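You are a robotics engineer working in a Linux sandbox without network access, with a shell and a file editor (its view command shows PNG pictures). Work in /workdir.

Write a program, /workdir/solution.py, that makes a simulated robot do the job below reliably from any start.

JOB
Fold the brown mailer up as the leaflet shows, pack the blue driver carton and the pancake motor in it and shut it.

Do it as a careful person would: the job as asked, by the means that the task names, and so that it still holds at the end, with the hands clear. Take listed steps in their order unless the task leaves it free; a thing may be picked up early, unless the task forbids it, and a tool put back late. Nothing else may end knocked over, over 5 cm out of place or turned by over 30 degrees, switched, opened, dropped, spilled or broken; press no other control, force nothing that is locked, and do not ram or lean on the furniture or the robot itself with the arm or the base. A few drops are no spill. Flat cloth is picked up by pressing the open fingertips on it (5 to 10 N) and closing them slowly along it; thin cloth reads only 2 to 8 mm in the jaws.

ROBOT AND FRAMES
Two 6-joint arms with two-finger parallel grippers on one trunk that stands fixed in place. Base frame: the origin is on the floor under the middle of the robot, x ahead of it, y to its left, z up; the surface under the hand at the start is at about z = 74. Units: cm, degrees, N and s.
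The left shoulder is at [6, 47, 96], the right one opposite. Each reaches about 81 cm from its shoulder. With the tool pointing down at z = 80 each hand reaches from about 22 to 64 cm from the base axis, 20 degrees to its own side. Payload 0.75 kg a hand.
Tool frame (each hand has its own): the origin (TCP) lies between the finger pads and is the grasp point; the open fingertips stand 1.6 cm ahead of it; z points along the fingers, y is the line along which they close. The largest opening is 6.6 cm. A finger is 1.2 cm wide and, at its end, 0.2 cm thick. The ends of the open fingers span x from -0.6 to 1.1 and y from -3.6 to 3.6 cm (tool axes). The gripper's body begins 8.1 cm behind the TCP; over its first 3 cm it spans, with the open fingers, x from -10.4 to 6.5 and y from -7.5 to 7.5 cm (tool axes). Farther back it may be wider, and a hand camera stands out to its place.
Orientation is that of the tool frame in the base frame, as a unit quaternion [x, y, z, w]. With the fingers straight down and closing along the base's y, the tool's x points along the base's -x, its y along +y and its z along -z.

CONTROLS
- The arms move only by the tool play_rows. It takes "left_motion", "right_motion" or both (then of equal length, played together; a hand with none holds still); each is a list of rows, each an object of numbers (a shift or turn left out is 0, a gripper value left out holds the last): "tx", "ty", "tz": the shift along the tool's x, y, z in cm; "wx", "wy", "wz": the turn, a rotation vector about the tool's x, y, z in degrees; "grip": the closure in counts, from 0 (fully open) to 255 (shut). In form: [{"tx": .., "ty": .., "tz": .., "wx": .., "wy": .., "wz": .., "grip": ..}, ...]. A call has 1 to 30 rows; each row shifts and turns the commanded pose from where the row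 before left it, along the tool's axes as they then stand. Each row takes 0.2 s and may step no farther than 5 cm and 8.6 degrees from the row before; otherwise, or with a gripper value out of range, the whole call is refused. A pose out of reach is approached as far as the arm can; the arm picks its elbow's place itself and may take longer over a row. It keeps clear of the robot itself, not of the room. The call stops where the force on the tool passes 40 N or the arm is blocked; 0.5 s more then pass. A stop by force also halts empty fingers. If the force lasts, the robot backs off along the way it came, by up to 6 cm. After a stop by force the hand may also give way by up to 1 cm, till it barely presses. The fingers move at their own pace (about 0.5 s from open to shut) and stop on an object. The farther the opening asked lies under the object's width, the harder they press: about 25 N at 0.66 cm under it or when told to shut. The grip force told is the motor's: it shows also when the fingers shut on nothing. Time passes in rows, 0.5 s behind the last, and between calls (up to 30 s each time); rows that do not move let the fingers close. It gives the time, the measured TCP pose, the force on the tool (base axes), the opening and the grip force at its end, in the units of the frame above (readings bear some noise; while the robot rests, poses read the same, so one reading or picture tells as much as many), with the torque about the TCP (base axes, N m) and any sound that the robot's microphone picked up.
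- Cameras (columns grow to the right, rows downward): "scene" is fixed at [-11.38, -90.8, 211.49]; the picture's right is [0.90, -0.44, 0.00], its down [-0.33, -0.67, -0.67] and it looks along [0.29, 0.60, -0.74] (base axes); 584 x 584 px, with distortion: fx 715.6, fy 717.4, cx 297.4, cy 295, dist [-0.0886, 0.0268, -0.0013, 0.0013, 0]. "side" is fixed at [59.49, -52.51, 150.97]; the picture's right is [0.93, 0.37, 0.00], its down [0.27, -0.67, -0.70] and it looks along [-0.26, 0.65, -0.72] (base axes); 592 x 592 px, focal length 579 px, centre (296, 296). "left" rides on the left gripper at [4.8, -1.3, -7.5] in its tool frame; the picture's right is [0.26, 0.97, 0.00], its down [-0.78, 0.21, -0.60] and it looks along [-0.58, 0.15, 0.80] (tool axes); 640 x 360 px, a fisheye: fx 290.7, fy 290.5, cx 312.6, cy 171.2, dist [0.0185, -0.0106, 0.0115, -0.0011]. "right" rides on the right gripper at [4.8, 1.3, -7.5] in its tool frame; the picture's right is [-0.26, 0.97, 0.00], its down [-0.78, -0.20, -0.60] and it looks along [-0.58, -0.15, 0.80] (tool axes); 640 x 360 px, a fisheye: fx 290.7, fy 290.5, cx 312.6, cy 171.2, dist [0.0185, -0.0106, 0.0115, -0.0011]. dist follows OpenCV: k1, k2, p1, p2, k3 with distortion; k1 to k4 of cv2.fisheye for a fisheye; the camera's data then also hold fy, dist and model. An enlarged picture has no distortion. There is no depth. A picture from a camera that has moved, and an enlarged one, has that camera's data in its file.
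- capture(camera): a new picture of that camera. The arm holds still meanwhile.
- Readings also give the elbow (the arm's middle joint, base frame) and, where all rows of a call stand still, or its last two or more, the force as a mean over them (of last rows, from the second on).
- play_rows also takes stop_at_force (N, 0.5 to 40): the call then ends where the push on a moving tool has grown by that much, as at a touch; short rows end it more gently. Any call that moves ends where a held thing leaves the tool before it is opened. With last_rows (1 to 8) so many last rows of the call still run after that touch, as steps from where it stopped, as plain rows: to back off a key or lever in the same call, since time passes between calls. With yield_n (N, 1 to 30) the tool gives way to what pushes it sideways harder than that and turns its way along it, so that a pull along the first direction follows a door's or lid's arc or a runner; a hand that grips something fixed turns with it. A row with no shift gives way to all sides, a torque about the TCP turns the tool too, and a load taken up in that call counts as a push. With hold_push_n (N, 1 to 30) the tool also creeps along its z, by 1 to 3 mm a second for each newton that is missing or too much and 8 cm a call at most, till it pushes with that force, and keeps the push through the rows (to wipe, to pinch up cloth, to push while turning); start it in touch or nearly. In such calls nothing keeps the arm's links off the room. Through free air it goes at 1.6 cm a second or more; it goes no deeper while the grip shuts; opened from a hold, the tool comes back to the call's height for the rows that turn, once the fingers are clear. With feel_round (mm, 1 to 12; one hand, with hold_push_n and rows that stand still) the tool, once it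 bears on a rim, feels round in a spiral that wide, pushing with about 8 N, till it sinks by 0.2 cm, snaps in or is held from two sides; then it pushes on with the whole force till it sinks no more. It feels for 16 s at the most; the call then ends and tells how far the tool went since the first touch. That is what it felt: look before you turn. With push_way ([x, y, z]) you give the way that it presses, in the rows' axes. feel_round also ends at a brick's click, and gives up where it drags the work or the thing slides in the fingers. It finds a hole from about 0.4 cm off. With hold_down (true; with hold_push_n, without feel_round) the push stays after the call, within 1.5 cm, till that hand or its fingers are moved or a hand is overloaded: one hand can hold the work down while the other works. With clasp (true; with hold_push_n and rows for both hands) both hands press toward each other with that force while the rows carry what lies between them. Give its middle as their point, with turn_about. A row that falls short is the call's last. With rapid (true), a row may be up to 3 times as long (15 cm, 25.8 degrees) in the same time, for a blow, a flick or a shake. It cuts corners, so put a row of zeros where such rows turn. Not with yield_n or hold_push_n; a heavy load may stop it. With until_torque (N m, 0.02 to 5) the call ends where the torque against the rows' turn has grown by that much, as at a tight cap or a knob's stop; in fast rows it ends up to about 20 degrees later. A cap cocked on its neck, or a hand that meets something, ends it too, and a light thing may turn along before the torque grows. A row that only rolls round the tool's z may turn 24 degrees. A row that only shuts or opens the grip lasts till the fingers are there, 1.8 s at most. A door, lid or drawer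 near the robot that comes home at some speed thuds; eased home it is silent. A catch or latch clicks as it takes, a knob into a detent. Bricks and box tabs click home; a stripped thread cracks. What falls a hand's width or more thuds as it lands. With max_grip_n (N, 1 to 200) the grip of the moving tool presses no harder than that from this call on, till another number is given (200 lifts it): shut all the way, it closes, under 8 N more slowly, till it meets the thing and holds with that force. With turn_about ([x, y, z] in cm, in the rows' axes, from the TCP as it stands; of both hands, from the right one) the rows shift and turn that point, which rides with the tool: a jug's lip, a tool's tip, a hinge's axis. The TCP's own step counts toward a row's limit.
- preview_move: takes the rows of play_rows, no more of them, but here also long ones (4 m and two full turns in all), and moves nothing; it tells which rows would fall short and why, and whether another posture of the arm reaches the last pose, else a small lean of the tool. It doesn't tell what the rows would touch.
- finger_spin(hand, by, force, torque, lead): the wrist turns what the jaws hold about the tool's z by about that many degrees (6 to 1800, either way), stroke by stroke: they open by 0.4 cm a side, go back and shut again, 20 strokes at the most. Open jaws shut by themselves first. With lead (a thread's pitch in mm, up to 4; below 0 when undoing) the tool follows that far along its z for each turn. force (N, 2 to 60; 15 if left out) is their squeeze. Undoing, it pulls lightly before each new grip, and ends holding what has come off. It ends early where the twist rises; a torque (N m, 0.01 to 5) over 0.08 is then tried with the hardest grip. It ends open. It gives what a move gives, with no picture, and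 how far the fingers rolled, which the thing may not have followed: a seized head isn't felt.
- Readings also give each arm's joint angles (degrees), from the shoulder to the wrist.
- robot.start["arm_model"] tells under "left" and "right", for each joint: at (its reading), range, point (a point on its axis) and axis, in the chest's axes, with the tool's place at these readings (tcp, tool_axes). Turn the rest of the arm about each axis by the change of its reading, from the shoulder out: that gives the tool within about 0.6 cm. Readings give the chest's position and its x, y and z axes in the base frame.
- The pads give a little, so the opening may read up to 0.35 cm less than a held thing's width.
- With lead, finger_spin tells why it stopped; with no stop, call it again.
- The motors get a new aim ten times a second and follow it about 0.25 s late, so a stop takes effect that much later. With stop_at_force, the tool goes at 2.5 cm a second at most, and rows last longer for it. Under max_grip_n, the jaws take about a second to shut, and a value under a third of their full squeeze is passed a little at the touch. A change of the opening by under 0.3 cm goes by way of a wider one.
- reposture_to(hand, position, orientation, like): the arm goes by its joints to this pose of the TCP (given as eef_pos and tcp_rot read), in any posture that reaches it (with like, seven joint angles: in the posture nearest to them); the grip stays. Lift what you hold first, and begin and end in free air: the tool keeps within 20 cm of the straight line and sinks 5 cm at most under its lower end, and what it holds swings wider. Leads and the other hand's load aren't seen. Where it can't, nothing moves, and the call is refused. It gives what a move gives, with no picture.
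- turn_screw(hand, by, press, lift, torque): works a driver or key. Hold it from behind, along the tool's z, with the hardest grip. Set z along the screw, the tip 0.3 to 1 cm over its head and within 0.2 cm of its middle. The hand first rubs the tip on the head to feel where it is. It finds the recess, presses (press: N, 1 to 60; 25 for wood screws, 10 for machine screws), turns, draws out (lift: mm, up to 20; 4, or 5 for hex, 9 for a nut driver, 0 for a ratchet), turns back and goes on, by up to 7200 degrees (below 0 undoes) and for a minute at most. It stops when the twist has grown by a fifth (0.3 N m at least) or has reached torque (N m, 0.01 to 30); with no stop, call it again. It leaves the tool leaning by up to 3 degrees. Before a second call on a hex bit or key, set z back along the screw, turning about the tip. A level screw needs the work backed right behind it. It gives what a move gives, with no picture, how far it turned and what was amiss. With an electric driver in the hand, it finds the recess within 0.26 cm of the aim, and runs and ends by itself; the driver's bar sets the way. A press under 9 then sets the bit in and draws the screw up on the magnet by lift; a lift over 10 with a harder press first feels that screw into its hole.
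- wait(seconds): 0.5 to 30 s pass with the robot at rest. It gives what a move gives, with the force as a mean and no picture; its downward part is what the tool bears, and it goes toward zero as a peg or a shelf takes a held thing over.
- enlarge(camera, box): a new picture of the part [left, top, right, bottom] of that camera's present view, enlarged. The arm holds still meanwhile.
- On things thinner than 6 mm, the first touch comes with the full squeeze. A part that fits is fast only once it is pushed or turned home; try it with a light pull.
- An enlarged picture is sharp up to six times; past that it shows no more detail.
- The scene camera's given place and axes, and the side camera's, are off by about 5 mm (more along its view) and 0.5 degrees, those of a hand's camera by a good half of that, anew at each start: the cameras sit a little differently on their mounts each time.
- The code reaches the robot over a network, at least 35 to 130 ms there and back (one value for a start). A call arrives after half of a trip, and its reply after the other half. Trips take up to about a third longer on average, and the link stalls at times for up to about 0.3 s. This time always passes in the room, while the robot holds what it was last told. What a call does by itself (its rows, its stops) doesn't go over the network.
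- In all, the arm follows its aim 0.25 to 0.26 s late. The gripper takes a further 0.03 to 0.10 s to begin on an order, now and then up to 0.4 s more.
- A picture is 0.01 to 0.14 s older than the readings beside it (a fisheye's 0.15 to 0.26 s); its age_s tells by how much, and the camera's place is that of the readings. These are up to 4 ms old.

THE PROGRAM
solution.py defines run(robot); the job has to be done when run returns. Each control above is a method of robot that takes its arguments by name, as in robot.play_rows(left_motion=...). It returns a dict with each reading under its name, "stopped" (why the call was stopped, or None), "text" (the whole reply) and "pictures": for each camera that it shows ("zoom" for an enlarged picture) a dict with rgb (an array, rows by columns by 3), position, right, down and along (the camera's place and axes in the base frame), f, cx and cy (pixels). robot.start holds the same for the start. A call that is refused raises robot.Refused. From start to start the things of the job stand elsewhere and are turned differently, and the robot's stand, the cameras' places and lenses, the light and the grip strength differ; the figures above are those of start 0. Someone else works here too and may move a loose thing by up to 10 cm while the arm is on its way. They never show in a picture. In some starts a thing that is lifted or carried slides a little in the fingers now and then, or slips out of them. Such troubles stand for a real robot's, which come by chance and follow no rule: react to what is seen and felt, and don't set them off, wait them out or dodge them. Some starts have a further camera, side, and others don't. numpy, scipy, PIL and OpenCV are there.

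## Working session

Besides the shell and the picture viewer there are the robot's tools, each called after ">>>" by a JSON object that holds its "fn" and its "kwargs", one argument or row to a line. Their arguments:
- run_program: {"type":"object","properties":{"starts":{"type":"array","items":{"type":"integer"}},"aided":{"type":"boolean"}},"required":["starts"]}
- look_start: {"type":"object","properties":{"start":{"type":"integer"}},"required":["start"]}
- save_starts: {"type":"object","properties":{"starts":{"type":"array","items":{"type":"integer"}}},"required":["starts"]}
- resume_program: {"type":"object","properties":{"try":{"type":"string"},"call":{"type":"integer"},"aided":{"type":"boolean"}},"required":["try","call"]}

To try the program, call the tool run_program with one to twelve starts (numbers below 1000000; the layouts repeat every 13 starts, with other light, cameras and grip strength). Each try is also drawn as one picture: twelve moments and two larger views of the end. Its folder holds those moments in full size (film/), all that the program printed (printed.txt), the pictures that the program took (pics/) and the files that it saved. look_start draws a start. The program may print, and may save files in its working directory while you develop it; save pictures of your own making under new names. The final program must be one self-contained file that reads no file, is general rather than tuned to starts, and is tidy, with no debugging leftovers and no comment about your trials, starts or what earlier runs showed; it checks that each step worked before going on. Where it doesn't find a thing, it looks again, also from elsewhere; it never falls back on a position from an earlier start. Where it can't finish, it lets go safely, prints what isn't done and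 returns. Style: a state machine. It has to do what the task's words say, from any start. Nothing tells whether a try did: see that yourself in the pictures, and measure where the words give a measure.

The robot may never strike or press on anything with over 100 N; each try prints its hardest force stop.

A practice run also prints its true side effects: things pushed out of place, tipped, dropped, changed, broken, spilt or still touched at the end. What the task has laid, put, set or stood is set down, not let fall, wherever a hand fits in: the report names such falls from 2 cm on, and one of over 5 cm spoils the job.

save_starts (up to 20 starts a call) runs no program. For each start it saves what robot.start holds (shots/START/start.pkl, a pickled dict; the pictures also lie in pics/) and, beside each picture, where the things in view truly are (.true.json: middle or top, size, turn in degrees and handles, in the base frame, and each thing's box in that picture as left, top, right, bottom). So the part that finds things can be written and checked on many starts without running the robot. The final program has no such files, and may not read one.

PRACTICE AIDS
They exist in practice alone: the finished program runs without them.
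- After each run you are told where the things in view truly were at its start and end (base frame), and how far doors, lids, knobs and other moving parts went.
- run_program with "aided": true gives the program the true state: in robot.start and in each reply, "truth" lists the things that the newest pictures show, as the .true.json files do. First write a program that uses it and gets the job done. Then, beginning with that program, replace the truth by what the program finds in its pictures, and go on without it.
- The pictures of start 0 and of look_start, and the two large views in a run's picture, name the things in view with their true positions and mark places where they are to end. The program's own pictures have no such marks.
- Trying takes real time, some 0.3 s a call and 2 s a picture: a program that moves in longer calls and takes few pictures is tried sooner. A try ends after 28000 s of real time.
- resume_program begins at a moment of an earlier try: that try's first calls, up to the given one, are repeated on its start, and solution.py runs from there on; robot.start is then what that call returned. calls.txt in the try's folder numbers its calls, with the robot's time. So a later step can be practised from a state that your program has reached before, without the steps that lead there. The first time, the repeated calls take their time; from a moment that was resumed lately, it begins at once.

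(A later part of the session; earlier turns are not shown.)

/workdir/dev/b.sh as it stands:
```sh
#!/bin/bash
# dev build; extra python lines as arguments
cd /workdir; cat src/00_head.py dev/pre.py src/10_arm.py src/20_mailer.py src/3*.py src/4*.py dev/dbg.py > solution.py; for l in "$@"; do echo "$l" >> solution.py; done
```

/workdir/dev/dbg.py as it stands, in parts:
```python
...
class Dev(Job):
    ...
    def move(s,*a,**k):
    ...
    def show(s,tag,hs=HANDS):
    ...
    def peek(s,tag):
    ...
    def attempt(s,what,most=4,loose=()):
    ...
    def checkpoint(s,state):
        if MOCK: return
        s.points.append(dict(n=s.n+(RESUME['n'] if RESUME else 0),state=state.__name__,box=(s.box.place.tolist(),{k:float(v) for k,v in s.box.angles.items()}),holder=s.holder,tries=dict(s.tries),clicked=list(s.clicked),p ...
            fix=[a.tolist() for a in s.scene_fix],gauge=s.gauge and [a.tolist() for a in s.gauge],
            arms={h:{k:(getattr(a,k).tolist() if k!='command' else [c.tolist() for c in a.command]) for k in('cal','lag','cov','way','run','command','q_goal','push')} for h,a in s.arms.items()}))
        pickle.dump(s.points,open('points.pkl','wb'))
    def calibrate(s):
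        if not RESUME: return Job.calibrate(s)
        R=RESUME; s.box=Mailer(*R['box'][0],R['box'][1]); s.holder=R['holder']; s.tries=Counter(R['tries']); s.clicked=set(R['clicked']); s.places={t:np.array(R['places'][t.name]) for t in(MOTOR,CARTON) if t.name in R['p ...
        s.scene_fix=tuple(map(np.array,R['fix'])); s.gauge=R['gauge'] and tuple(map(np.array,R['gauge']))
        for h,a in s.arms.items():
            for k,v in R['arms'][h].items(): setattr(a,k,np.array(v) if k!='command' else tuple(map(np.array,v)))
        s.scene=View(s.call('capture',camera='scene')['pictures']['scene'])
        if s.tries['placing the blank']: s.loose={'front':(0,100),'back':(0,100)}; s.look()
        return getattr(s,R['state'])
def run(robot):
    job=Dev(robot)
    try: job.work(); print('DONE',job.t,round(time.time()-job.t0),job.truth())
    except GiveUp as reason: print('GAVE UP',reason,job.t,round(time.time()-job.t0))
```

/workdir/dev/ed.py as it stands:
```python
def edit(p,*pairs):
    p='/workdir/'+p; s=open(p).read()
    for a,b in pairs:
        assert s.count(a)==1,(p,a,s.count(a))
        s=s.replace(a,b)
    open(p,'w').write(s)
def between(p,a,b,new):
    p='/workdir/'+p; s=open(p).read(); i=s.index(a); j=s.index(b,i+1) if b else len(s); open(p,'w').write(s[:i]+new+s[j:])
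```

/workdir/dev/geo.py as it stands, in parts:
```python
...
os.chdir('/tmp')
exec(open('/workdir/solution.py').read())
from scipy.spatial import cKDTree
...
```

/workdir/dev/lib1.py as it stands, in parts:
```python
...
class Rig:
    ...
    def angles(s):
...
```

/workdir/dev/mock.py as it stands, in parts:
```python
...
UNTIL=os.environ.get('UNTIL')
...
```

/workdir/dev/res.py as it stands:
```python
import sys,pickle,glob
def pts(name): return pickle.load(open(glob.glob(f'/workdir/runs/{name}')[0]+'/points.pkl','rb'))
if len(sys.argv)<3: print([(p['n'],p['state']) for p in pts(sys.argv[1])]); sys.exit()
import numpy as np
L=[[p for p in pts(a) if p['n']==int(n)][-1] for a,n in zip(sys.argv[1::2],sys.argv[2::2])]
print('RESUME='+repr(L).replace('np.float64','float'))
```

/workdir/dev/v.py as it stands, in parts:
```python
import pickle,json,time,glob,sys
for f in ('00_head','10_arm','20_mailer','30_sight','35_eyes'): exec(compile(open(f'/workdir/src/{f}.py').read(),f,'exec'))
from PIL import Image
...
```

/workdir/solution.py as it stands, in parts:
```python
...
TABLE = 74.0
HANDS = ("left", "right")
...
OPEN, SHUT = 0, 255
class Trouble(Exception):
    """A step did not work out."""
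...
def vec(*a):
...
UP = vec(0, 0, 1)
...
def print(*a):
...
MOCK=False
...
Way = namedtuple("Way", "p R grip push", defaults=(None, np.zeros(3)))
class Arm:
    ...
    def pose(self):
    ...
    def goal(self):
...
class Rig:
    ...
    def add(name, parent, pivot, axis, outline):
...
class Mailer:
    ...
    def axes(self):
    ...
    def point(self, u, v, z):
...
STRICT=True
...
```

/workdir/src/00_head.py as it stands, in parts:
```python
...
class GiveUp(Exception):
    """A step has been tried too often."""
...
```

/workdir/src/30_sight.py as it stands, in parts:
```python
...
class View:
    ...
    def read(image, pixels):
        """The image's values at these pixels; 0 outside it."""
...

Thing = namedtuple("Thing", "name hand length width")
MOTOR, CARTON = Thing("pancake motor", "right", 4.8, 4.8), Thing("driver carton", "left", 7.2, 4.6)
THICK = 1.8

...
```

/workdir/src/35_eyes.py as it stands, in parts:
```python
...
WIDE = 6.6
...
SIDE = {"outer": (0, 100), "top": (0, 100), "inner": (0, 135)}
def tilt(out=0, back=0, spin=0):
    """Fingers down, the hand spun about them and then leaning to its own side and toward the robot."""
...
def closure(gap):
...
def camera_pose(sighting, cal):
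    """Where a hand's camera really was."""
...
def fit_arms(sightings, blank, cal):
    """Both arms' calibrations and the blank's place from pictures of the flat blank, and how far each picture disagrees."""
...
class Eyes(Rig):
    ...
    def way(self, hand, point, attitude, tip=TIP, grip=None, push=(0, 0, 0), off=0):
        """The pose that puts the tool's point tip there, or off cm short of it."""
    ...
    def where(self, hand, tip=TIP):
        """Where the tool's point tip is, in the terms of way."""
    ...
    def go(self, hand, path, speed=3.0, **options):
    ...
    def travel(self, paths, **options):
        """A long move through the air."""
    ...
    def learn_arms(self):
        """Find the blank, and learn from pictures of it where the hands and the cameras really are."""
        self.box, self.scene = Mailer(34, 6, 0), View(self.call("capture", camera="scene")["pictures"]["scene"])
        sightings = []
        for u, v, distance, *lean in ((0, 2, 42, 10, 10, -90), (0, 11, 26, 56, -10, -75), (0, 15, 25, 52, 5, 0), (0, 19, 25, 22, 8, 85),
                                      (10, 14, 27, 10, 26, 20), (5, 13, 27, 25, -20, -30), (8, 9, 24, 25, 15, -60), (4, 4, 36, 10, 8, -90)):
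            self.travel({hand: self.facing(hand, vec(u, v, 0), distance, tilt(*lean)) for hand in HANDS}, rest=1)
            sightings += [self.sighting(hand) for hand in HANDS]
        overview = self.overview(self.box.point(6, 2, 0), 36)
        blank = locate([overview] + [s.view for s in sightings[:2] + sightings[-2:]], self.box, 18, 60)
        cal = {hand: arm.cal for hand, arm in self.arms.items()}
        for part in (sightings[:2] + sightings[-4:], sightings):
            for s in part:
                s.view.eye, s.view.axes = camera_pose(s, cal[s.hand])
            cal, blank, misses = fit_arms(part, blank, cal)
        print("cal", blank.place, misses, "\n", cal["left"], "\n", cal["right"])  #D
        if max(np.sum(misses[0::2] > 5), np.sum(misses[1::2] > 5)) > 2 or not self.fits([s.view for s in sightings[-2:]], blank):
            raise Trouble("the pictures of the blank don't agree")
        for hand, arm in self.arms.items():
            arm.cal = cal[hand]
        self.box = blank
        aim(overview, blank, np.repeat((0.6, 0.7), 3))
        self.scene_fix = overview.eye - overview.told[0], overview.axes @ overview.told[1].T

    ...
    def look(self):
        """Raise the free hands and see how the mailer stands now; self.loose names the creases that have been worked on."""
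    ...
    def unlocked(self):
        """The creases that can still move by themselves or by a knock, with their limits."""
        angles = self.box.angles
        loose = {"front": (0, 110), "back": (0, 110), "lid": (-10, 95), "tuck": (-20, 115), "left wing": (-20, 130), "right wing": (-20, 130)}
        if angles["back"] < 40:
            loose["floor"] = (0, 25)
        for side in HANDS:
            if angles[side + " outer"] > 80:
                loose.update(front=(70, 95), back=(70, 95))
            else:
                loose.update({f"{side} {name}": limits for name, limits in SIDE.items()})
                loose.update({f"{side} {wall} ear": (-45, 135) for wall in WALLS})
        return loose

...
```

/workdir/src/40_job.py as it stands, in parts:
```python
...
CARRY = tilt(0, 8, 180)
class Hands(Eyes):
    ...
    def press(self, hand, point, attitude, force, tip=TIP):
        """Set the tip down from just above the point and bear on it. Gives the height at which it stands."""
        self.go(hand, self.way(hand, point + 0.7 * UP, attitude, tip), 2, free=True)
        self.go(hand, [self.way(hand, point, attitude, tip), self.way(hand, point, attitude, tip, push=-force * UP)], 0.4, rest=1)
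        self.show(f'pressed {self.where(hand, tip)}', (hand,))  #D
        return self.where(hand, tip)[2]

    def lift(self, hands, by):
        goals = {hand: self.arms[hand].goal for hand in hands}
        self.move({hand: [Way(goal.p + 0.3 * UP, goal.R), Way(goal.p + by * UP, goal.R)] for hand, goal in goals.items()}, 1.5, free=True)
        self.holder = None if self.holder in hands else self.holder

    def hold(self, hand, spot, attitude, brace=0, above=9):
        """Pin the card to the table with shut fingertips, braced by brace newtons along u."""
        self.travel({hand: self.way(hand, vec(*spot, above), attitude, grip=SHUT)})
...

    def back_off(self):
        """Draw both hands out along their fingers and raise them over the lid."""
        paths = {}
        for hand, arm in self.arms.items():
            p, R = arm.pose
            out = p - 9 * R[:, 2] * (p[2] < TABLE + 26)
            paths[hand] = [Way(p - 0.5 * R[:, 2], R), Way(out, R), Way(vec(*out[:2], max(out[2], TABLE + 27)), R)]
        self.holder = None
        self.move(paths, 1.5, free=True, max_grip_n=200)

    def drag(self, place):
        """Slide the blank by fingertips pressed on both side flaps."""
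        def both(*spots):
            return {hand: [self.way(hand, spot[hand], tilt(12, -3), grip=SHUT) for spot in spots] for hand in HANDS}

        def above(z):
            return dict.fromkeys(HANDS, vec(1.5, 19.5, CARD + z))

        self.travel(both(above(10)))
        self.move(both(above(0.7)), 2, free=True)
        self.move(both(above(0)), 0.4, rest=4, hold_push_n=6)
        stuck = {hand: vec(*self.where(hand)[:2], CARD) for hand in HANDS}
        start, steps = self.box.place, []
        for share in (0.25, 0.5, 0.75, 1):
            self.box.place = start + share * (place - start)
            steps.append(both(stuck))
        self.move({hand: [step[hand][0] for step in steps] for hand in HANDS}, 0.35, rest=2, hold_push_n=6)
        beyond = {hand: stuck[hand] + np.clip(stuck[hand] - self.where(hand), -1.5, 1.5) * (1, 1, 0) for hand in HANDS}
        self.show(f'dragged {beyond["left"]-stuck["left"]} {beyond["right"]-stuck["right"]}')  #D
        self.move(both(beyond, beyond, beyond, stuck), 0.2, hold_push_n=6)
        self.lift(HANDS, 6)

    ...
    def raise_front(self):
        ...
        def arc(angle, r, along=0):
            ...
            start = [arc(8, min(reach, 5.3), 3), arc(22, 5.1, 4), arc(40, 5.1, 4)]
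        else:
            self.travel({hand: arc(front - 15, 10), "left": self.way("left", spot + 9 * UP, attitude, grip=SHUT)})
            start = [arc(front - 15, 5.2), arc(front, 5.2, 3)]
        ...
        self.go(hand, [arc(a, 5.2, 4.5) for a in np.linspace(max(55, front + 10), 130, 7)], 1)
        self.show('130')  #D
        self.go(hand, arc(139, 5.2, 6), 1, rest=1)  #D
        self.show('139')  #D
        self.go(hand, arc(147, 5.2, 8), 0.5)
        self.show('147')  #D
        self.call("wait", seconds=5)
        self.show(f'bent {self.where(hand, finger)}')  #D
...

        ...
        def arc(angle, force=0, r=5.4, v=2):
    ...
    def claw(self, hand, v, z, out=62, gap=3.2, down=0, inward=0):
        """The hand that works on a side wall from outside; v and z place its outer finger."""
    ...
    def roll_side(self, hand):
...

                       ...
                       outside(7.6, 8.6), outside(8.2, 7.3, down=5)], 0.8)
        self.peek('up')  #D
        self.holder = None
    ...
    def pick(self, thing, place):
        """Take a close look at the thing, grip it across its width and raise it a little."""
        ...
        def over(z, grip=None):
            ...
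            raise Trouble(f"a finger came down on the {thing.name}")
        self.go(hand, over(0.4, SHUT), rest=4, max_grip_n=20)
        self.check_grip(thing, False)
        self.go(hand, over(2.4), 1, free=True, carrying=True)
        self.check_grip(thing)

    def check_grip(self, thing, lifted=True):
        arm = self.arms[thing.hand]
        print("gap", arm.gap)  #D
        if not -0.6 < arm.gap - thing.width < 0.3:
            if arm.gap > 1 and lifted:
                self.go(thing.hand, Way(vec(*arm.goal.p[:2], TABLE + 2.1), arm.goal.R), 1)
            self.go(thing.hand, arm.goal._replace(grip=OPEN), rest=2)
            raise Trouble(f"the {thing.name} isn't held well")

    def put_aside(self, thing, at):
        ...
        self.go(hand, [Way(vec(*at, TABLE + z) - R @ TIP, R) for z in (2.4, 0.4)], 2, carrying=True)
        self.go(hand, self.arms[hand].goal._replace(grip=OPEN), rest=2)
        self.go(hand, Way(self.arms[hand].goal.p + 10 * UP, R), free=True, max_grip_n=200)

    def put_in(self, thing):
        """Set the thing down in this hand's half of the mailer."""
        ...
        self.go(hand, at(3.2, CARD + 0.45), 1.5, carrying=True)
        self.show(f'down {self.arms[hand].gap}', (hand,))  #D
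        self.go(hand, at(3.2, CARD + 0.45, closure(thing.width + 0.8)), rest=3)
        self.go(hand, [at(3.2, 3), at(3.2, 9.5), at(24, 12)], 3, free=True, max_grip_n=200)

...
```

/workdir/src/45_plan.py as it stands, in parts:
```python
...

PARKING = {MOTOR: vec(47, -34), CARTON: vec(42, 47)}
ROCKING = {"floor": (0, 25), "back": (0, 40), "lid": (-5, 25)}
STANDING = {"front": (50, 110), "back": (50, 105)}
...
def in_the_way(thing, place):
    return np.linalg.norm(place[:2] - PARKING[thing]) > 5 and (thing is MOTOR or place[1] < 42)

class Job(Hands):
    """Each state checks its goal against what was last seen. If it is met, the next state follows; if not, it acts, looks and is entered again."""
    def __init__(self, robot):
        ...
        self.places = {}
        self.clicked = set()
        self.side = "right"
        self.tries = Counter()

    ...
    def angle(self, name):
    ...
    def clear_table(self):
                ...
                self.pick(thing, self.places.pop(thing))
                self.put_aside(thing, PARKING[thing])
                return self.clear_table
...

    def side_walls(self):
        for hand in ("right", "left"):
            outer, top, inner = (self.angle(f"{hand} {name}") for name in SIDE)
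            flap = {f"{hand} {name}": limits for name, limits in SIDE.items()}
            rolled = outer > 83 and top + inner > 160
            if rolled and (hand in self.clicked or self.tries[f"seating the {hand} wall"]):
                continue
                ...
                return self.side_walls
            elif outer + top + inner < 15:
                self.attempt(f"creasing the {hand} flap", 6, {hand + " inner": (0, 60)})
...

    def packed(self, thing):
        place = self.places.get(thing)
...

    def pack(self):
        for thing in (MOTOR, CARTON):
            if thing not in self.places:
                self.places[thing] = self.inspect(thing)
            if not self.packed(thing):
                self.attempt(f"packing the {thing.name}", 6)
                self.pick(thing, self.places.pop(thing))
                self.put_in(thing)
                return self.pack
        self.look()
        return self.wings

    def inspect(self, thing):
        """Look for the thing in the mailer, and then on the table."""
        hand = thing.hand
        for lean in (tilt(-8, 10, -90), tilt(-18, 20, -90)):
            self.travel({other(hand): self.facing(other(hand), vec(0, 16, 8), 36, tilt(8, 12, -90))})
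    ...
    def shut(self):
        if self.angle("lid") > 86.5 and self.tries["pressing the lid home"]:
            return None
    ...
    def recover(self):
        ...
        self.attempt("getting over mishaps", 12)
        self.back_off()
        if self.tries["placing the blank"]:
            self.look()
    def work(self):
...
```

```bash
cd /workdir && python3 - <<'E'
exec(open('dev/ed.py').read())
edit('src/35_eyes.py',('''        cal = {hand: arm.cal for hand, arm in self.arms.items()}
        for part in (sightings[:2] + sightings[-4:], sightings):
            for s in part:
                s.view.eye, s.view.axes = camera_pose(s, cal[s.hand])
            cal, blank, misses = fit_arms(part, blank, cal)
''','''        cal = {hand: arm.cal for hand, arm in self.arms.items()}
        for part in (sightings[:2] + sightings[-4:], sightings):
            cal, blank, misses = fit_arms(part, blank, cal)
            for s in sightings:
                s.view.eye, s.view.axes = camera_pose(s, cal[s.hand])
'''),('''        self.holder = None
        self.loose = {}
''','''        self.holder = None
        self.load = None
        self.loose = {}
'''))
edit('src/30_sight.py',('''Thing = namedtuple("Thing", "name hand length width")
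MOTOR, CARTON = Thing("pancake motor", "right", 4.8, 4.8), Thing("driver carton", "left", 7.2, 4.6)
''','''Thing = namedtuple("Thing", "name hand length width parking")
MOTOR = Thing("pancake motor", "right", 4.8, 4.8, (47, -34))
CARTON = Thing("driver carton", "left", 7.2, 4.6, (42, 47))
'''))
between('src/40_job.py','    def back_off(self):','    def drag(self, place):','''    def let_go(self):
        """Set down what a hand still carries, clear of the mailer. Then draw both hands out along their fingers and raise them."""
        thing, self.load, self.holder = self.load, None, None
        if thing and self.arms[thing.hand].gap > 1:
            u, v, _ = self.where(thing.hand)
            if abs(v) < 16:
                self.go(thing.hand, [self.way(thing.hand, (u, out, 9), CARRY) for out in (v, 24)], free=True, carrying=True)
            self.put_aside(thing, self.arms[thing.hand].pose[0][:2])
        paths = {}
        for hand, arm in self.arms.items():
            p, R = arm.pose
            out = p - 9 * R[:, 2] * (p[2] < TABLE + 26)
            paths[hand] = [Way(p - back * R[:, 2], R, closure(min(WIDE, arm.gap + 1))) for back in (0.2, 0.4, 0.6)]
            paths[hand] += [Way(out, R), Way(vec(*out[:2], max(out[2], TABLE + 27)), R)]
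        self.move(paths, 1.5, free=True, max_grip_n=200)

''')
edit('src/40_job.py',('''        self.show('130')  #D
        self.go(hand, arc(139, 5.2, 6), 1, rest=1)  #D
        self.show('139')  #D
        self.go(hand, arc(147, 5.2, 8), 0.5)
        self.show('147')  #D
''','''        self.go(hand, [arc(139, 5.2, 6), arc(147, 5.2, 8)], 0.5)
'''),('''        self.go(hand, over(0.4, SHUT), rest=4, max_grip_n=20)
        self.check_grip(thing, False)
''','''        self.load = thing
        self.go(hand, over(0.4, SHUT), rest=4, max_grip_n=20)
        self.check_grip(thing)
'''),('''    def check_grip(self, thing, lifted=True):
        arm = self.arms[thing.hand]
        print("gap", arm.gap)  #D
        if not -0.6 < arm.gap - thing.width < 0.3:
            if arm.gap > 1 and lifted:
                self.go(thing.hand, Way(vec(*arm.goal.p[:2], TABLE + 2.1), arm.goal.R), 1)
            self.go(thing.hand, arm.goal._replace(grip=OPEN), rest=2)
            raise Trouble(f"the {thing.name} isn't held well")
''','''    def check_grip(self, thing):
        print("gap", self.arms[thing.hand].gap)  #D
        if not -0.6 < self.arms[thing.hand].gap - thing.width < 0.3:
            raise Trouble(f"the {thing.name} isn't held well")
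'''),('''        self.go(hand, self.arms[hand].goal._replace(grip=OPEN), rest=2)
        self.go(hand, Way(self.arms''','''        self.load = None
        self.go(hand, self.arms[hand].goal._replace(grip=OPEN), rest=2)
        self.go(hand, Way(self.arms'''),('''        self.show(f'down {self.arms[hand].gap}', (hand,))  #D
''','''        self.show(f'down {self.arms[hand].gap}', (hand,))  #D
        self.load = None
'''))
edit('src/45_plan.py',('PARKING = {MOTOR: vec(47, -34), CARTON: vec(42, 47)}\n',''),('place[:2] - PARKING[thing]','place[:2] - thing.parking'),('self.put_aside(thing, PARKING[thing])','self.put_aside(thing, thing.parking)'),
('''        self.clicked = set()
        self.side = "right"
''','''        self.clicked = set()
        self.packed = set()
'''),
('''    def side_walls(self):
        for hand in ("right", "left"):
            outer, top, inner = (self.angle(f"{hand} {name}") for name in SIDE)
            flap = {f"{hand} {name}": limits for name, limits in SIDE.items()}
            rolled = outer > 83 and top + inner > 160
''','''    def rolled(self, side):
        return self.angle(side + " outer") > 83 and self.angle(side + " top") + self.angle(side + " inner") > 160

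    def side_walls(self):
        for hand in ("right", "left"):
            flap, rolled = {f"{hand} {name}": limits for name, limits in SIDE.items()}, self.rolled(hand)
'''),('elif outer + top + inner < 15:','elif sum(map(self.angle, flap)) < 15:'),
('for lean in (tilt(-8, 10, -90), tilt(-18, 20, -90)):','for lean in (tilt(-18, 20, -90), tilt(-8, 10, -90)):'),
('if self.angle("lid") > 86.5 and self.tries','if self.angle("lid") > 86.5 and self.angle("tuck") > 75 and self.tries'),
('        self.back_off()\n','        self.let_go()\n'))
between('src/45_plan.py','    def packed(self, thing):','    def inspect(self','''    def pack(self):
        for thing in (MOTOR, CARTON):
            if thing not in self.packed:
                place = self.places.pop(thing) if thing in self.places else self.inspect(thing)
                u, v, _ = self.box.axes.T @ (vec(*place[:2], TABLE) - self.box.point(0, 0, 0))
                if abs(u) < 5.9 and abs(v) < 9:
                    self.packed.add(thing)
                else:
                    self.attempt(f"packing the {thing.name}", 6)
                    self.pick(thing, place)
                    self.put_in(thing)
                return self.pack
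        self.look()
        return self.wings

''')
s=open('src/45_plan.py').read()
s=s[:s.index('def run(robot):')].rstrip()+'''

    def give_up(self, reason):
        folding = [] if all(map(self.rolled, HANDS)) else ["folding the mailer up"]
        packing = [f"packing the {thing.name}" for thing in (MOTOR, CARTON) if thing not in self.packed]
        print(f"Gave up {reason}. Not done: {', '.join(folding + packing + ['shutting the lid'])}.")
        try:
            self.let_go()
        except (Trouble, self.robot.Refused) as trouble:
            print(f"The hands may not be clear: {trouble}")


def run(robot):
    job = Job(robot)
    try:
        job.work()
    except GiveUp as reason:
        job.give_up(reason)
    else:
        print("The mailer is folded, packed and shut.")
'''
open('src/45_plan.py','w').write(s)
edit('dev/dbg.py',('clicked=list(s.clicked),','clicked=list(s.clicked),packed=[t.name for t in s.packed],'),("s.clicked=set(R['clicked']);","s.clicked=set(R['clicked']); s.packed={t for t in(MOTOR,CARTON) if t.name in R.get('packed',[])};"),
("except GiveUp as reason: print('GAVE UP',reason,job.t,round(time.time()-job.t0))","except GiveUp as reason:\n        print('GAVE UP',reason,job.t,round(time.time()-job.t0))\n        if not STRICT and not UNTIL and not MOCK: job.give_up(reason)"))
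E
cat > dev/final.py <<'E'
import re,glob
parts=['00_head','10_arm','20_mailer','30_sight','35_eyes','40_job','45_plan']
text=''.join(open(f'/workdir/src/{p}.py').read() for p in parts)
text=''.join(l for l in text.splitlines(True) if not l.rstrip().endswith('#D'))
text=re.sub(r'\n{4,}','\n\n\n',text)
assert '#R' not in text and 'self.show' not in text and 'self.peek' not in text
open('/workdir/solution.py','w').write(text); compile(text,'s','exec'); print(len(text.splitlines()),'lines')
E
grep -n '#R' src/*.py; python3 dev/final.py; python3 -m pyflakes solution.py 2>&1 | head; python3 dev/mock.py | grep -v '^\[' | tail -50
```

```text
1697 lines
python3.13: No module named pyflakesTraceback (most recent call last):
  File "/workdir/dev/mock.py", line 45, in <module>
    Dev.learn_arms=_learn; Dev.look=_look; Dev.sighting=lambda s,h:V; Dev.overview=lambda *a:V; Dev.check_grip=lambda *a:0; Dev.dump_last=lambda *a:0
    ^^^
NameError: name 'Dev' is not defined
```

```bash
cd /workdir && dev/b.sh && python3 dev/mock.py | grep -v '^\[' | tail -60 | cut -c1-200; cat > dev/x2.py <<'E'
def xp(s):
    hand='right'
    s.peek('start')
    s.travel({hand: s.claw(hand, 22, 11, 58, 0)})
    def P(u,v,z,out,down=0): return s.way(hand,(u,v,z),tilt(out,6),grip=SHUT,push=(0,0,-down))
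    for u,v,out,f in ((0.6,8.6,58,25),(3.2,8.6,58,25),(-3.2,8.6,58,25),(0,9.2,20,25),(3.2,9.2,20,25),(-3.2,9.2,20,25)):
        s.go(hand,P(u,v,8.5,out),1.5,free=True)
        z=6.8 if out>40 else 6.6
        s.go(hand,[P(u,v,z,out,10),P(u,v,z,out,f)],0.4,rest=10)
        s.peek(f'press {u} {v} {out} {s.where(hand)}')
        s.go(hand,[P(u,v,7.3,out),P(u,v,8.5,out)],1.5,free=True)
        s.peek('off')
    raise GiveUp('x')
Dev.side_walls=xp
E
dev/b.sh STRICT=True "$(python3 dev/res.py 093_start4 246)" "$(cat dev/x2.py)"
```

```text
--- folding the right back ear 1
128 ears:1595/fold_ear:1200 [  37   41  113  127   46 -152] r rail-right wing 0.6
--- creasing the right flap 1
--- squaring the front wall for the right one 1
--- squaring the back wall for the right one 1
--- rolling the right wall 1
152 side_walls:1625/roll_side:1244 [ 17  34 129  99  45 -75] r rail-table 0.9
153 side_walls:1625/roll_side:1245 [ 33  35 120 114  49 -69] r rail-table 1.0
154 side_walls:1625/roll_side:1249 [ 58  37  81  13  33 139] l rail-lid 0.6; l rail-tuck 0.6
155 side_walls:1625/roll_side:1250 [ 60  50  74  14  27 139] [ 33  36 120 114  49 -70] l rail-lid 0.6; l rail-tuck 0.7; hands 0.4; l rail-front 0.6
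156 side_walls:1625/roll_side:1254 [ 60  51  74  15  26 138] [ 33  36 120 114  49 -70] l rail-front 0.1; hands 0.5
157 side_walls:1625/roll_side:1256 [ 30  28 123 108  49 -65] hands 1.0
158 roll_side:1257/seat_side:1267 [ 35  30 120 108  43 -61] hands 0.9
159 roll_side:1257/seat_side:1268 [ 35  32 119 109  43 -63] hands 0.8
160 roll_side:1257/seat_side:1272 [ 60  51  74  14  27 139] [ 35  32 119 109  43 -63] l rail-front 0.1; hands 0.7
161 roll_side:1257/seat_side:1273 [ 35  32 119 109  43 -63] hands 0.7
162 roll_side:1257/seat_side:1272 [ 60  51  74  14  27 139] [ 35  32 119 109  43 -63] l rail-front 0.4; hands 0.7
163 roll_side:1257/seat_side:1273 [ 35  32 119 109  43 -63] hands 0.7
164 roll_side:1257/seat_side:1275 [ 13  18 132  89  54 -61] hands 0.7
165 side_walls:1625/roll_side:1258 [ 31   0 127  22  38 105] l rail-front 0.2; l d405-left front ear 0.5; l rail-lid 0.6; l rail-tuck 0.7
--- seating the right wall 1
173 enter:989/hold:979 [ 54  26  95   8  38 139] r rail-tuck 0.7
174 hold:980/press:967 [ 54  38  97  12  25 134] r fingers-right top 0.4; r fingers-right inner 0.3; r fingers-right front ear 0.6
175 hold:980/press:968 [ 54  38  97  13  24 134] r fingers-right front ear 0.6; r fingers-right top 0.4; r fingers-right inner 0.2; r rail-front 0.7
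--- creasing the left flap 1
--- rolling the left wall 1
186 side_walls:1625/roll_side:1244 [ 17  34 129  99  45 -75] l rail-table 0.9
187 side_walls:1625/roll_side:1245 [ 33  35 120 114  49 -69] l rail-table 1.0
188 side_walls:1625/roll_side:1249 [ 58  37  81  13  33 139] r fingers-right front ear 0.6; r fingers-right top 0.4; r fingers-right inner 0.2; r rail-lid 0.6; r rail-tuck 0.6
189 side_walls:1625/roll_side:1250 [ 33  36 120 114  49 -70] [ 60  50  74  14  27 139] r rail-lid 0.6; r rail-tuck 0.7; hands 0.4; r rail-front 0.6
190 side_walls:1625/roll_side:1254 [ 33  36 120 114  49 -70] [ 60  51  74  15  26 138] r rail-front 0.1; hands 0.5
191 side_walls:1625/roll_side:1256 [ 30  28 123 108  49 -65] hands 1.0
192 roll_side:1257/seat_side:1267 [ 35  30 120 108  43 -61] hands 0.9
193 roll_side:1257/seat_side:1268 [ 35  32 119 109  43 -63] hands 0.8
194 roll_side:1257/seat_side:1272 [ 35  32 119 109  43 -63] [ 60  51  74  14  27 139] r rail-front 0.1; hands 0.7
195 roll_side:1257/seat_side:1273 [ 35  32 119 109  43 -63] hands 0.7
196 roll_side:1257/seat_side:1272 [ 35  32 119 109  43 -63] [ 60  51  74  14  27 139] r rail-front 0.4; hands 0.7
197 roll_side:1257/seat_side:1273 [ 35  32 119 109  43 -63] hands 0.7
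198 roll_side:1257/seat_side:1275 [ 13  18 132  89  54 -61] hands 0.7
199 side_walls:1625/roll_side:1258 [ 31   0 127  22  38 105] r rail-front 0.2; r d405-right front ear 0.4; r d405-right outer 0.5; r d405-right top 0.1; r d405-right inner 0.1; r rail-lid 0.6; r rail-
--- seating the left wall 1
--- packing the pancake motor 1
hover pancake motor [ 47. -34.   0.] [ 47. -34.   0.]
214 pack:1642/put_in:1328 [  59   46   77   -9   53 -116] r fingers-right top 0.5; r fingers-right inner 0.4
--- packing the driver carton 1
hover driver carton [42. 47.  0.] [42. 47.  0.]
227 pack:1642/put_in:1328 [  59   46   77   -9   53 -116] l fingers-left top 0.7; l fingers-left inner 0.5
--- turning the wings in 1
--- setting the wings 1
--- centring the box 1
247 centred:1665/shove:1045 [ 30  35 129 115  50 -78] [ 37  36 123 120  46 -74] l fingers-left top 0.5
--- creasing the tuck 1
254 shut:1694/crease_tuck:1398 [  73   44  101 -128   76   60] [33 57 68 62 73  3] l wrist-stand 0.6
--- tucking the lid in 1
263 shut:1697/tuck_in:1431 [ 48  38  63  24  65 -50] [34 58 65 62 73  5] r fingers-back 0.6
264 shut:1697/tuck_in:1433 [ 49  35  69  24  61 -49] [34 58 65 62 73  5] r fingers-back 0.6
265 shut:1697/tuck_in:1436 [ 69  31  96 -34  31   5] [34 57 66 62 73  5] r fingers-back 0.6
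--- pressing the lid home 1
DONE 881.9000000000001 165 
time 882 calls 275
```

>>> {"fn": "resume_program", "kwargs": {
  "try": "093_start4",
  "call": 246,
  "aided": true
}}

```text
start 4: the program ran to its end; ended at 690 s after 39 calls; force stops 1, the hardest at 40 N; side effects: none; picture: runs/096_start4/film.png
truly, at the start (base frame, cm): brown mailer middle [34.3, 14.2, 74.1], turned -115.0 degrees; blue driver carton middle [27.7, 45.6, 74.9], turned 10.0 degrees; brown mailer inside top [34.7, 14.0, 74.3], turned -115.0 degrees; pancake motor middle [36.5, -21.3, 74.9], turned -85.0 degrees; brown mailer left front ear middle [31.3, 28.9, 74.1], turned to -0.0 degrees (shut 90.0, open 0.0); brown mailer right back ear middle [37.3, -0.6, 74.1], turned to 0.0 degrees (shut 90.0, open 0.0); brown mailer left wall top middle [41.3, 29.1, 74.1], turned to 0.0 degrees (shut 90.0, open 0.0); brown mailer left inner wall middle [42.7, 32.2, 74.1], turned to 0.0 degrees (shut 90.0, open 0.0); brown mailer right outer wall middle [28.8, 2.4, 74.1], turned to -0.0 degrees (shut 90.0, open 0.0); brown mailer left outer wall middle [39.8, 25.9, 74.1], turned to -0.0 degrees (shut 90.0, open 0.0); brown mailer right wall top middle [27.3, -0.8, 74.1], turned to 0.0 degrees (shut 90.0, open 0.0); brown mailer right inner wall middle [25.9, -3.9, 74.1], turned to 0.0 degrees (shut 90.0, open 0.0); brown mailer right lid wing middle [46.0, -3.5, 74.1], turned to 0.0 degrees (shut 90.0, open 0.0); brown mailer back wall middle [42.5, 10.3, 74.1], turned to -0.0 degrees (shut 90.0, open 0.0); brown mailer front wall middle [26.1, 18.0, 74.1], turned to 0.0 degrees (shut 90.0, open 0.0); brown mailer right front ear middle [21.1, 6.9, 74.1], turned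 to -0.0 degrees (shut 90.0, open 0.0)
truly, at the end (base frame, cm): brown mailer middle [37.4, 13.6, 74.1], turned -98.0 degrees; blue driver carton middle [27.7, 45.6, 74.9], turned 10.0 degrees; brown mailer inside top [37.8, 13.5, 74.3], turned -98.0 degrees; pancake motor middle [46.7, -33.9, 74.9], turned -83.0 degrees; brown mailer right inner wall middle [35.4, -0.8, 81.4], turned to 24.4 degrees (shut 90.0, open 0.0); brown mailer right wall top middle [35.3, -1.4, 78.1], turned to 41.9 degrees (shut 90.0, open 0.0); brown mailer right outer wall middle [35.7, 1.3, 76.0], turned to 34.7 degrees (shut 90.0, open 0.0); brown mailer right front ear middle [32.6, 4.6, 77.3], turned to 88.3 degrees (shut 90.0, open 0.0); brown mailer right lid wing middle [43.5, 1.6, 86.1], turned to 1.3 degrees (shut 90.0, open 0.0); brown mailer right back ear middle [39.9, 3.5, 77.6], turned to 86.3 degrees (shut 90.0, open 0.0); brown mailer front wall middle [31.4, 14.4, 77.3], turned to 86.3 degrees (shut 90.0, open 0.0); brown mailer lid middle [45.1, 12.5, 86.0], turned to 3.9 degrees (shut 90.0, open 0.0); brown mailer back wall middle [43.8, 12.7, 77.3], turned to 79.4 degrees (shut 90.0, open 0.0); brown mailer tuck flap middle [46.0, 12.4, 94.5], turned to 0.5 degrees (shut 90.0, open 0.0); brown mailer left front ear middle [35.3, 23.5, 77.3], turned to 89.1 degrees (shut 90.0, open 0.0); brown mailer left back ear middle [42.6, 22.6, 77.6], turned to 86.3 degrees (shut 90.0, open 0.0)
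truly, parts that move: brown mailer left front ear turns from 90 (shut) to 0 (open) degrees: -0 at the start, -30.6 to 154.7 on the way, 89.1 at the end; brown mailer right back ear turns from 90 (shut) to 0 (open) degrees: 0 at the start, -23.9 to 149.7 on the way, 86.3 at the end; brown mailer left wall top turns from 90 (shut) to 0 (open) degrees: 0 at the start, -0.4 to 0 on the way, 0 at the end; brown mailer left inner wall turns from 90 (shut) to 0 (open) degrees: 0 at the start, 0 to 0.4 on the way, 0.2 at the end; brown mailer right outer wall turns from 90 (shut) to 0 (open) degrees: -0 at the start, -0.1 to 90.4 on the way, 34.7 at the end; brown mailer left outer wall turns from 90 (shut) to 0 (open) degrees: -0 at the start, -0 to 1.2 on the way, 0 at the end; brown mailer right wall top turns from 90 (shut) to 0 (open) degrees: 0 at the start, -0.3 to 78.5 on the way, 41.9 at the end; brown mailer right inner wall turns from 90 (shut) to 0 (open) degrees: 0 at the start, -0.3 to 47.1 on the way, 24.4 at the end
```

```bash
cd /workdir; cut -c1-250 runs/096_start4/out.txt
```

```text
astray ['left', 'right'] [array([0.9 , 1.95, 3.37]), array([ 0.62, -0.47, -0.39])]
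astray ['left'] [array([-0.38,  0.38,  0.68])]
poor fit [266.29 764.98  99.83]
[7 628s 17r] LOOK1 [36.77  7.11  1.75] d[ 0.56  6.5  -1.45] err[-0.01  0.04 -0.47] fit 563/730/0 F=86 B=80 Rbe=89(+3) Ro=92(+55) Rt=82(+56) Ri=97(+76)
[8 628s] start [36.78  7.07  2.22] t0 Ri=21 lid=4 Lfe=89 Rt=26 Lbe=86 F=87 Rfe=88 Ro=36 Rbe=86 | l e=[-0.06  0.11 -0.17] F=[-3  2  0] | r e=[ 0.28 -0.05 -0.35] F=[-1 -1 -1]
[12 647s] press 0.6 8.6 58 [0.29 8.37 6.73] [36.78  7.27  1.22] t0 Rt=62 Ri=47 Ro=73 Rbe=91 Rfe=88 B=80 F=87 lid=4 Lbe=86 Lfe=89 | l e=[-0.01  0.03 -0.22] F=[-1  1  1] | r e=[-0.3   0.23 -0.07] F=[-2  0 26]
[14 649s] off [36.78  7.47  1.22] t0 Ri=30 Rt=44 Ro=74 Rbe=86 Rfe=88 lid=4 B=80 F=87 Lbe=86 Lfe=89 | l e=[-0.01  0.03 -0.23] F=[-1  1  0] | r e=[-0.24  0.16  0.01] F=[ 8  6 -6]
[17 655s] press 3.2 8.6 58 [3.05 8.78 6.49] [38.17  8.68  6.22] t0 Ri=35 Rt=78 Ro=52 Rbe=90 Rfe=88 B=81 lid=4 F=86 Lbe=86 Lfe=89 | l e=[ 0.    0.01 -0.25] F=[0 1 0] | r e=[-0.13 -0.17 -0.3 ] F=[-5 -6 27]
[19 656s] off [38.27  9.28  6.22] t0 Ri=28 Rt=50 Ro=57 Rbe=86 Rfe=88 lid=4 B=81 F=86 Lbe=86 Lfe=89 | l e=[ 0.    0.01 -0.25] F=[0 2 0] | r e=[ 0.05 -0.06 -0.09] F=[ 8  6 -6]
[22 663s] press -3.2 8.6 58 [-4.42 10.    3.2 ] [37.26 12.97 -8.78] t0 Rt=42 Ri=24 Ro=33 Rfe=88 Rbe=86 F=86 B=79 lid=4 Lfe=89 | l e=[ 0.01  0.02 -0.27] F=[ 0  0 -1] | r e=[-1.13 -1.36 -3.5 ] F=[1 0 1]
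[24 665s] off [37.26 12.97 -8.78] t0 Ri=24 Rt=42 Ro=33 Rfe=88 Rbe=86 F=86 lid=4 B=79 Lfe=89 Lbe=86 | l e=[ 0.02  0.02 -0.27] F=[0 1 1] | r e=[-0.26 -0.16 -0.26] F=[ 3  3 -7]
[27 671s] press 0 9.2 20 [-1.46 10.92  3.  ] [37.36 12.98 -7.78] t0 Rt=42 Ri=24 Ro=35 Rbe=86 Rfe=88 B=79 F=86 lid=4 Lbe=86 Lfe=89 | l e=[ 0.02  0.02 -0.29] F=[0 1 0] | r e=[-1.33 -1.64 -3.58] F=[0 0 3]
[29 673s] off [37.36 12.98 -7.78] t0 Ri=24 Rt=42 Rbe=86 Ro=35 Rfe=88 lid=4 B=79 F=86 Lbe=86 Lfe=89 | l e=[ 0.02  0.02 -0.29] F=[-1  0  0] | r e=[-0.08  0.1  -0.03] F=[-1  1 -6]
[32 679s] press 3.2 9.2 20 [ 1.92 11.16  2.73] [37.36 13.18 -7.78] t0 Rt=42 Ri=24 Ro=33 Rbe=86 Rfe=88 B=79 lid=4 F=86 Lbe=86 | l e=[ 0.02  0.01 -0.3 ] F=[0 0 0] | r e=[-1.14 -1.87 -3.84] F=[ 0 -1  3]
[34 681s] off [37.36 13.18 -7.78] t0 Ri=24 Rt=42 Rbe=86 Ro=35 Rfe=88 lid=4 B=79 F=86 Lbe=86 | l e=[ 0.02  0.01 -0.3 ] F=[0 1 1] | r e=[ 0.19 -0.2  -0.09] F=[ 0  1 -6]
[37 688s] press -3.2 9.2 20 [-4.57 11.04  3.22] [37.36 13.18 -7.78] t0 Rt=42 Ri=24 Ro=35 Rfe=88 Rbe=86 F=86 B=79 lid=4 Lfe=89 | l e=[ 0.02  0.01 -0.31] F=[-1  0  0] | r e=[-1.25 -1.76 -3.35] F=[0 0 3]
[39 689s] off [37.36 13.18 -7.78] t0 Ri=24 Rt=42 Ro=35 Rfe=88 Rbe=86 F=86 lid=4 B=79 Lfe=89 Lbe=86 | l e=[ 0.03  0.01 -0.31] F=[0 0 0] | r e=[-0.08  0.04 -0.04] F=[ 0  0 -6]
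GAVE UP x 689.4 103
```

```bash
cd /workdir && python3 - <<'E'
exec(open('dev/ed.py').read())
edit('src/35_eyes.py',('''        for side in HANDS:
            if angles[side + " outer"] > 80:
                loose.update(front=(70, 95), back=(70, 95))
            else:
                loose.update({f"{side} {name}": limits for name, limits in SIDE.items()})
''','''        for side in HANDS:
            loose.update({f"{side} {name}": limits for name, limits in SIDE.items()})
            if angles[side + " outer"] > 80:
                loose.update(front=(70, 95), back=(70, 95))
            else:
'''))
E
cat > dev/x2.py <<'E'
def xp(s):
    hand='right'
    s.peek('start')
    s.travel({hand: s.claw(hand, 22, 11, 58, 0)})
    def P(u,v,z,out,down=0): return s.way(hand,(u,v,z),tilt(out,6),grip=SHUT,push=(0,0,-down))
    for u,v,out,f in ((0,8.8,50,25),(-3.2,8.8,50,25),(3.2,9.2,30,25),(0,9.2,30,25),(-3.2,9.2,30,25)):
        s.go(hand,P(u,v+1,8.5,out),1.5,free=True)
        z=6.7 if out>40 else 6.6
        s.go(hand,[P(u,v,z+.3,out),P(u,v,z,out,10),P(u,v,z,out,f)],0.4,rest=10)
        s.peek(f'press {u} {v} {out} {s.where(hand)}')
        s.go(hand,[P(u,v,7.3,out),P(u,v+1,8.5,out)],1.5,free=True)
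        s.peek('off')
    raise GiveUp('x')
Dev.shut=xp
E
dev/b.sh STRICT=True "$(python3 dev/res.py 093_start8 359)" "$(cat dev/x2.py)"
```

```text
(no output)
```

>>> {"fn": "resume_program", "kwargs": {
  "try": "093_start8",
  "call": 359,
  "aided": true
}}

```text
start 8: the program ran to its end; ended at 991 s after 32 calls; force stops 0; side effects: none; picture: runs/097_start8/film.png
truly, at the start (base frame, cm): brown mailer middle [36.7, 10.2, 74.1], turned -70.0 degrees; blue driver carton middle [34.6, 44.5, 74.9], turned 2.0 degrees; brown mailer inside top [37.1, 10.4, 74.3], turned -70.0 degrees; pancake motor middle [28.2, -18.1, 74.9], turned -72.0 degrees; brown mailer right front ear middle [32.5, -4.2, 74.1], turned to -0.0 degrees (shut 90.0, open 0.0); brown mailer right outer wall middle [41.2, -2.0, 74.1], turned to 0.0 degrees (shut 90.0, open 0.0); brown mailer right wall top middle [42.4, -5.2, 74.2], turned to -0.0 degrees (shut 90.0, open 0.0); brown mailer right inner wall middle [43.6, -8.4, 74.2], turned to 0.0 degrees (shut 90.0, open 0.0); brown mailer front wall middle [28.2, 7.1, 74.1], turned to 0.0 degrees (shut 90.0, open 0.0); brown mailer left lid wing middle [49.8, 26.8, 74.2], turned to 0.0 degrees (shut 90.0, open 0.0); brown mailer right back ear middle [49.3, 2.0, 74.2], turned to 0.0 degrees (shut 90.0, open 0.0); brown mailer left back ear middle [40.9, 24.7, 74.1], turned to 0.0 degrees (shut 90.0, open 0.0); brown mailer back wall middle [45.2, 13.4, 74.1], turned to -0.0 degrees (shut 90.0, open 0.0); brown mailer left inner wall middle [29.8, 28.9, 74.1], turned to 0.0 degrees (shut 90.0, open 0.0); brown mailer left wall top middle [31.0, 25.7, 74.1], turned to -0.0 degrees (shut 90.0, open 0.0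); brown mailer left outer wall middle [32.2, 22.4, 74.1], turned to -0.0 degrees (shut 90.0, open 0.0)
truly, at the end (base frame, cm): brown mailer middle [33.4, 2.4, 74.1], turned -89.0 degrees; blue driver carton middle [32.2, 5.5, 75.2], turned -178.0 degrees; brown mailer inside top [33.8, 2.5, 74.3], turned -89.0 degrees; pancake motor middle [32.8, -1.0, 75.2], turned 110.0 degrees; brown mailer right wall top middle [33.5, -7.1, 80.4], turned to 93.7 degrees (shut 90.0, open 0.0); brown mailer right front ear middle [30.1, -7.1, 77.3], turned to 89.5 degrees (shut 90.0, open 0.0); brown mailer right outer wall middle [33.5, -7.4, 77.3], turned to 89.5 degrees (shut 90.0, open 0.0); brown mailer right inner wall middle [33.5, -6.7, 77.3], turned to 85.7 degrees (shut 90.0, open 0.0); brown mailer right lid wing middle [37.7, -6.1, 86.3], turned to 92.9 degrees (shut 90.0, open 0.0); brown mailer right back ear middle [37.0, -7.0, 77.4], turned to 89.5 degrees (shut 90.0, open 0.0); brown mailer front wall middle [27.3, 2.3, 77.3], turned to 87.6 degrees (shut 90.0, open 0.0); brown mailer lid middle [39.9, 2.6, 86.2], turned to 3.2 degrees (shut 90.0, open 0.0); brown mailer back wall middle [39.5, 2.5, 77.3], turned to 85.6 degrees (shut 90.0, open 0.0); brown mailer tuck flap middle [37.9, 2.5, 93.7], turned to 50.4 degrees (shut 90.0, open 0.0); brown mailer left lid wing middle [37.4, 11.0, 86.3], turned to 94.4 degrees (shut 90.0, open 0.0); brown mailer left wall top middle [33.2, 12.0, 80.5], turned to 88.4 degrees (shut 90.0, open 0.0)
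truly, parts that move: brown mailer right front ear turns from 90 (shut) to 0 (open) degrees: -0 at the start, -0 to 90.3 on the way, 89.5 at the end; brown mailer right outer wall turns from 90 (shut) to 0 (open) degrees: 0 at the start, 0 to 90.5 on the way, 89.5 at the end; brown mailer right wall top turns from 90 (shut) to 0 (open) degrees: -0 at the start, -0 to 94.5 on the way, 93.7 at the end; brown mailer right inner wall turns from 90 (shut) to 0 (open) degrees: 0 at the start, 0 to 95 on the way, 85.7 at the end; brown mailer front wall turns from 90 (shut) to 0 (open) degrees: 0 at the start, 0 to 87.6 on the way, 87.6 at the end; brown mailer left lid wing turns from 90 (shut) to 0 (open) degrees: 0 at the start, 0 to 94.5 on the way, 94.4 at the end; brown mailer right back ear turns from 90 (shut) to 0 (open) degrees: 0 at the start, 0 to 91 on the way, 89.5 at the end; brown mailer left back ear turns from 90 (shut) to 0 (open) degrees: 0 at the start, 0 to 0 on the way, 0 at the end
```

```bash
cd /workdir; cut -c1-250 runs/097_start8/out.txt
```

```text
[5 937s 10r] LOOK1 [33.47  2.64  0.61] d[0.05 0.05 0.05] err[ 0.03 -0.02 -0.17] fit 724/862/0 F=90 B=85 Lfe=97(+7) Lt=83(-6) Li=103(+13) Rt=95(+10) Ri=91(-4)
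[6 937s] start [33.44  2.66  0.79] t0 tuck=52 Lw=94 Rw=93 Lt=88 Rt=84 lid=3 Lfe=90 Rfe=90 Lo=90 Li=91 Ro=90 Ri=95 | l e=[-0.1   0.02 -0.04] F=[ 5 -6  3] | r e=[ 0.01 -0.12  0.1 ] F=[-1 -4 -1]
[10 953s] press 0 8.8 50 [-0.02  8.83  6.55] [33.54  2.76  0.79] t0 Rt=94 Ro=90 Ri=86 Rbe=90 Rfe=90 Rw=93 B=86 F=88 lid=3 tuck=52 Lw=94 Lt=88 | l e=[-0.19  0.12 -0.04] F=[ 3 -3  2] | r e=[-0.02 -0.03 -0.15] F=[ 1  1 26]
[12 955s] off [33.44  2.66  0.79] t0 Rt=94 Rw=93 Ro=90 Ri=86 Rbe=90 Rfe=90 lid=3 B=86 F=88 tuck=52 Lw=94 Lt=88 | l e=[-0.19  0.12 -0.03] F=[ 2 -3  1] | r e=[-0.02  0.07  0.  ] F=[ 5  5 -6]
[15 962s] press -3.2 8.8 50 [-3.25  8.92  6.55] [33.44  2.66  0.79] t0 Rt=94 Rfe=90 Ro=90 Ri=86 Rw=93 F=88 B=86 lid=3 tuck=52 Lt=88 Li=91 Lfe=90 | l e=[-0.21  0.14 -0.01] F=[ 2 -3 -1] | r e=[-0.05 -0.12 -0.15] F=[-2 -2 25]
[17 964s] off [33.44  2.66  0.79] t0 Rt=94 Rfe=90 Ro=90 Ri=86 Rw=93 Rbe=90 F=88 lid=3 B=86 tuck=52 Lt=88 Lw=94 | l e=[-0.19  0.13  0.  ] F=[ 2 -2  0] | r e=[ 0.01 -0.07 -0.02] F=[ 4  5 -7]
[20 971s] press 3.2 9.2 30 [3.23 9.19 6.68] [33.54  2.96  1.79] t0 Rt=94 Rw=93 Ro=90 Ri=86 Rfe=90 lid=4 B=86 F=88 tuck=53 Lw=94 Lt=88 Li=91 | l e=[-0.21  0.14  0.03] F=[ 0 -1  1] | r e=[0.02 0.02 0.08] F=[-2 -3 26]
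[22 973s] off [33.64  2.96  1.79] t0 Rw=93 Rt=94 Ro=90 Ri=86 Rfe=90 lid=3 B=86 tuck=50 F=88 Lw=94 Lt=88 Li=91 | l e=[-0.21  0.14  0.04] F=[ 1 -1  0] | r e=[0.01 0.1  0.04] F=[ 6  6 -5]
[25 980s] press 0 9.2 30 [0.01 9.24 6.7 ] [33.64  2.96  1.79] t0 Rt=94 Ro=90 Ri=86 Rfe=90 Rbe=91 Rw=93 F=88 lid=3 B=86 tuck=50 Lw=94 Lt=88 | l e=[-0.23  0.17  0.06] F=[1 0 0] | r e=[ 0.   -0.04  0.1 ] F=[-2 -4 30]
[27 982s] off [33.64  2.86  1.79] t0 Rt=94 Rw=93 Ro=90 Ri=86 Rfe=90 Rbe=90 lid=3 F=88 B=86 tuck=50 Lw=94 Lt=88 | l e=[-0.23  0.17  0.06] F=[ 1 -1  1] | r e=[ 0.07 -0.07 -0.12] F=[ 6  6 -5]
[30 989s] press -3.2 9.2 30 [-3.22  9.3   6.7 ] [33.64  2.86  1.79] t0 Rt=94 Rfe=90 Ro=90 Ri=86 Rbe=91 Rw=93 F=88 B=86 lid=3 tuck=50 Lt=88 Li=91 | l e=[-0.24  0.17  0.08] F=[ 1 -1  1] | r e=[-0.02 -0.1   0.1 ] F=[-2 -4 31]
[32 990s] off [33.64  2.76  1.79] t0 Rt=94 Rfe=90 Ro=90 Ri=86 Rw=93 Rbe=90 F=88 lid=3 B=86 tuck=50 Lw=94 Lt=88 | l e=[-0.24  0.17  0.09] F=[ 2 -1  0] | r e=[ 0.04 -0.   -0.04] F=[ 4  7 -4]
GAVE UP x 990.5 80
```

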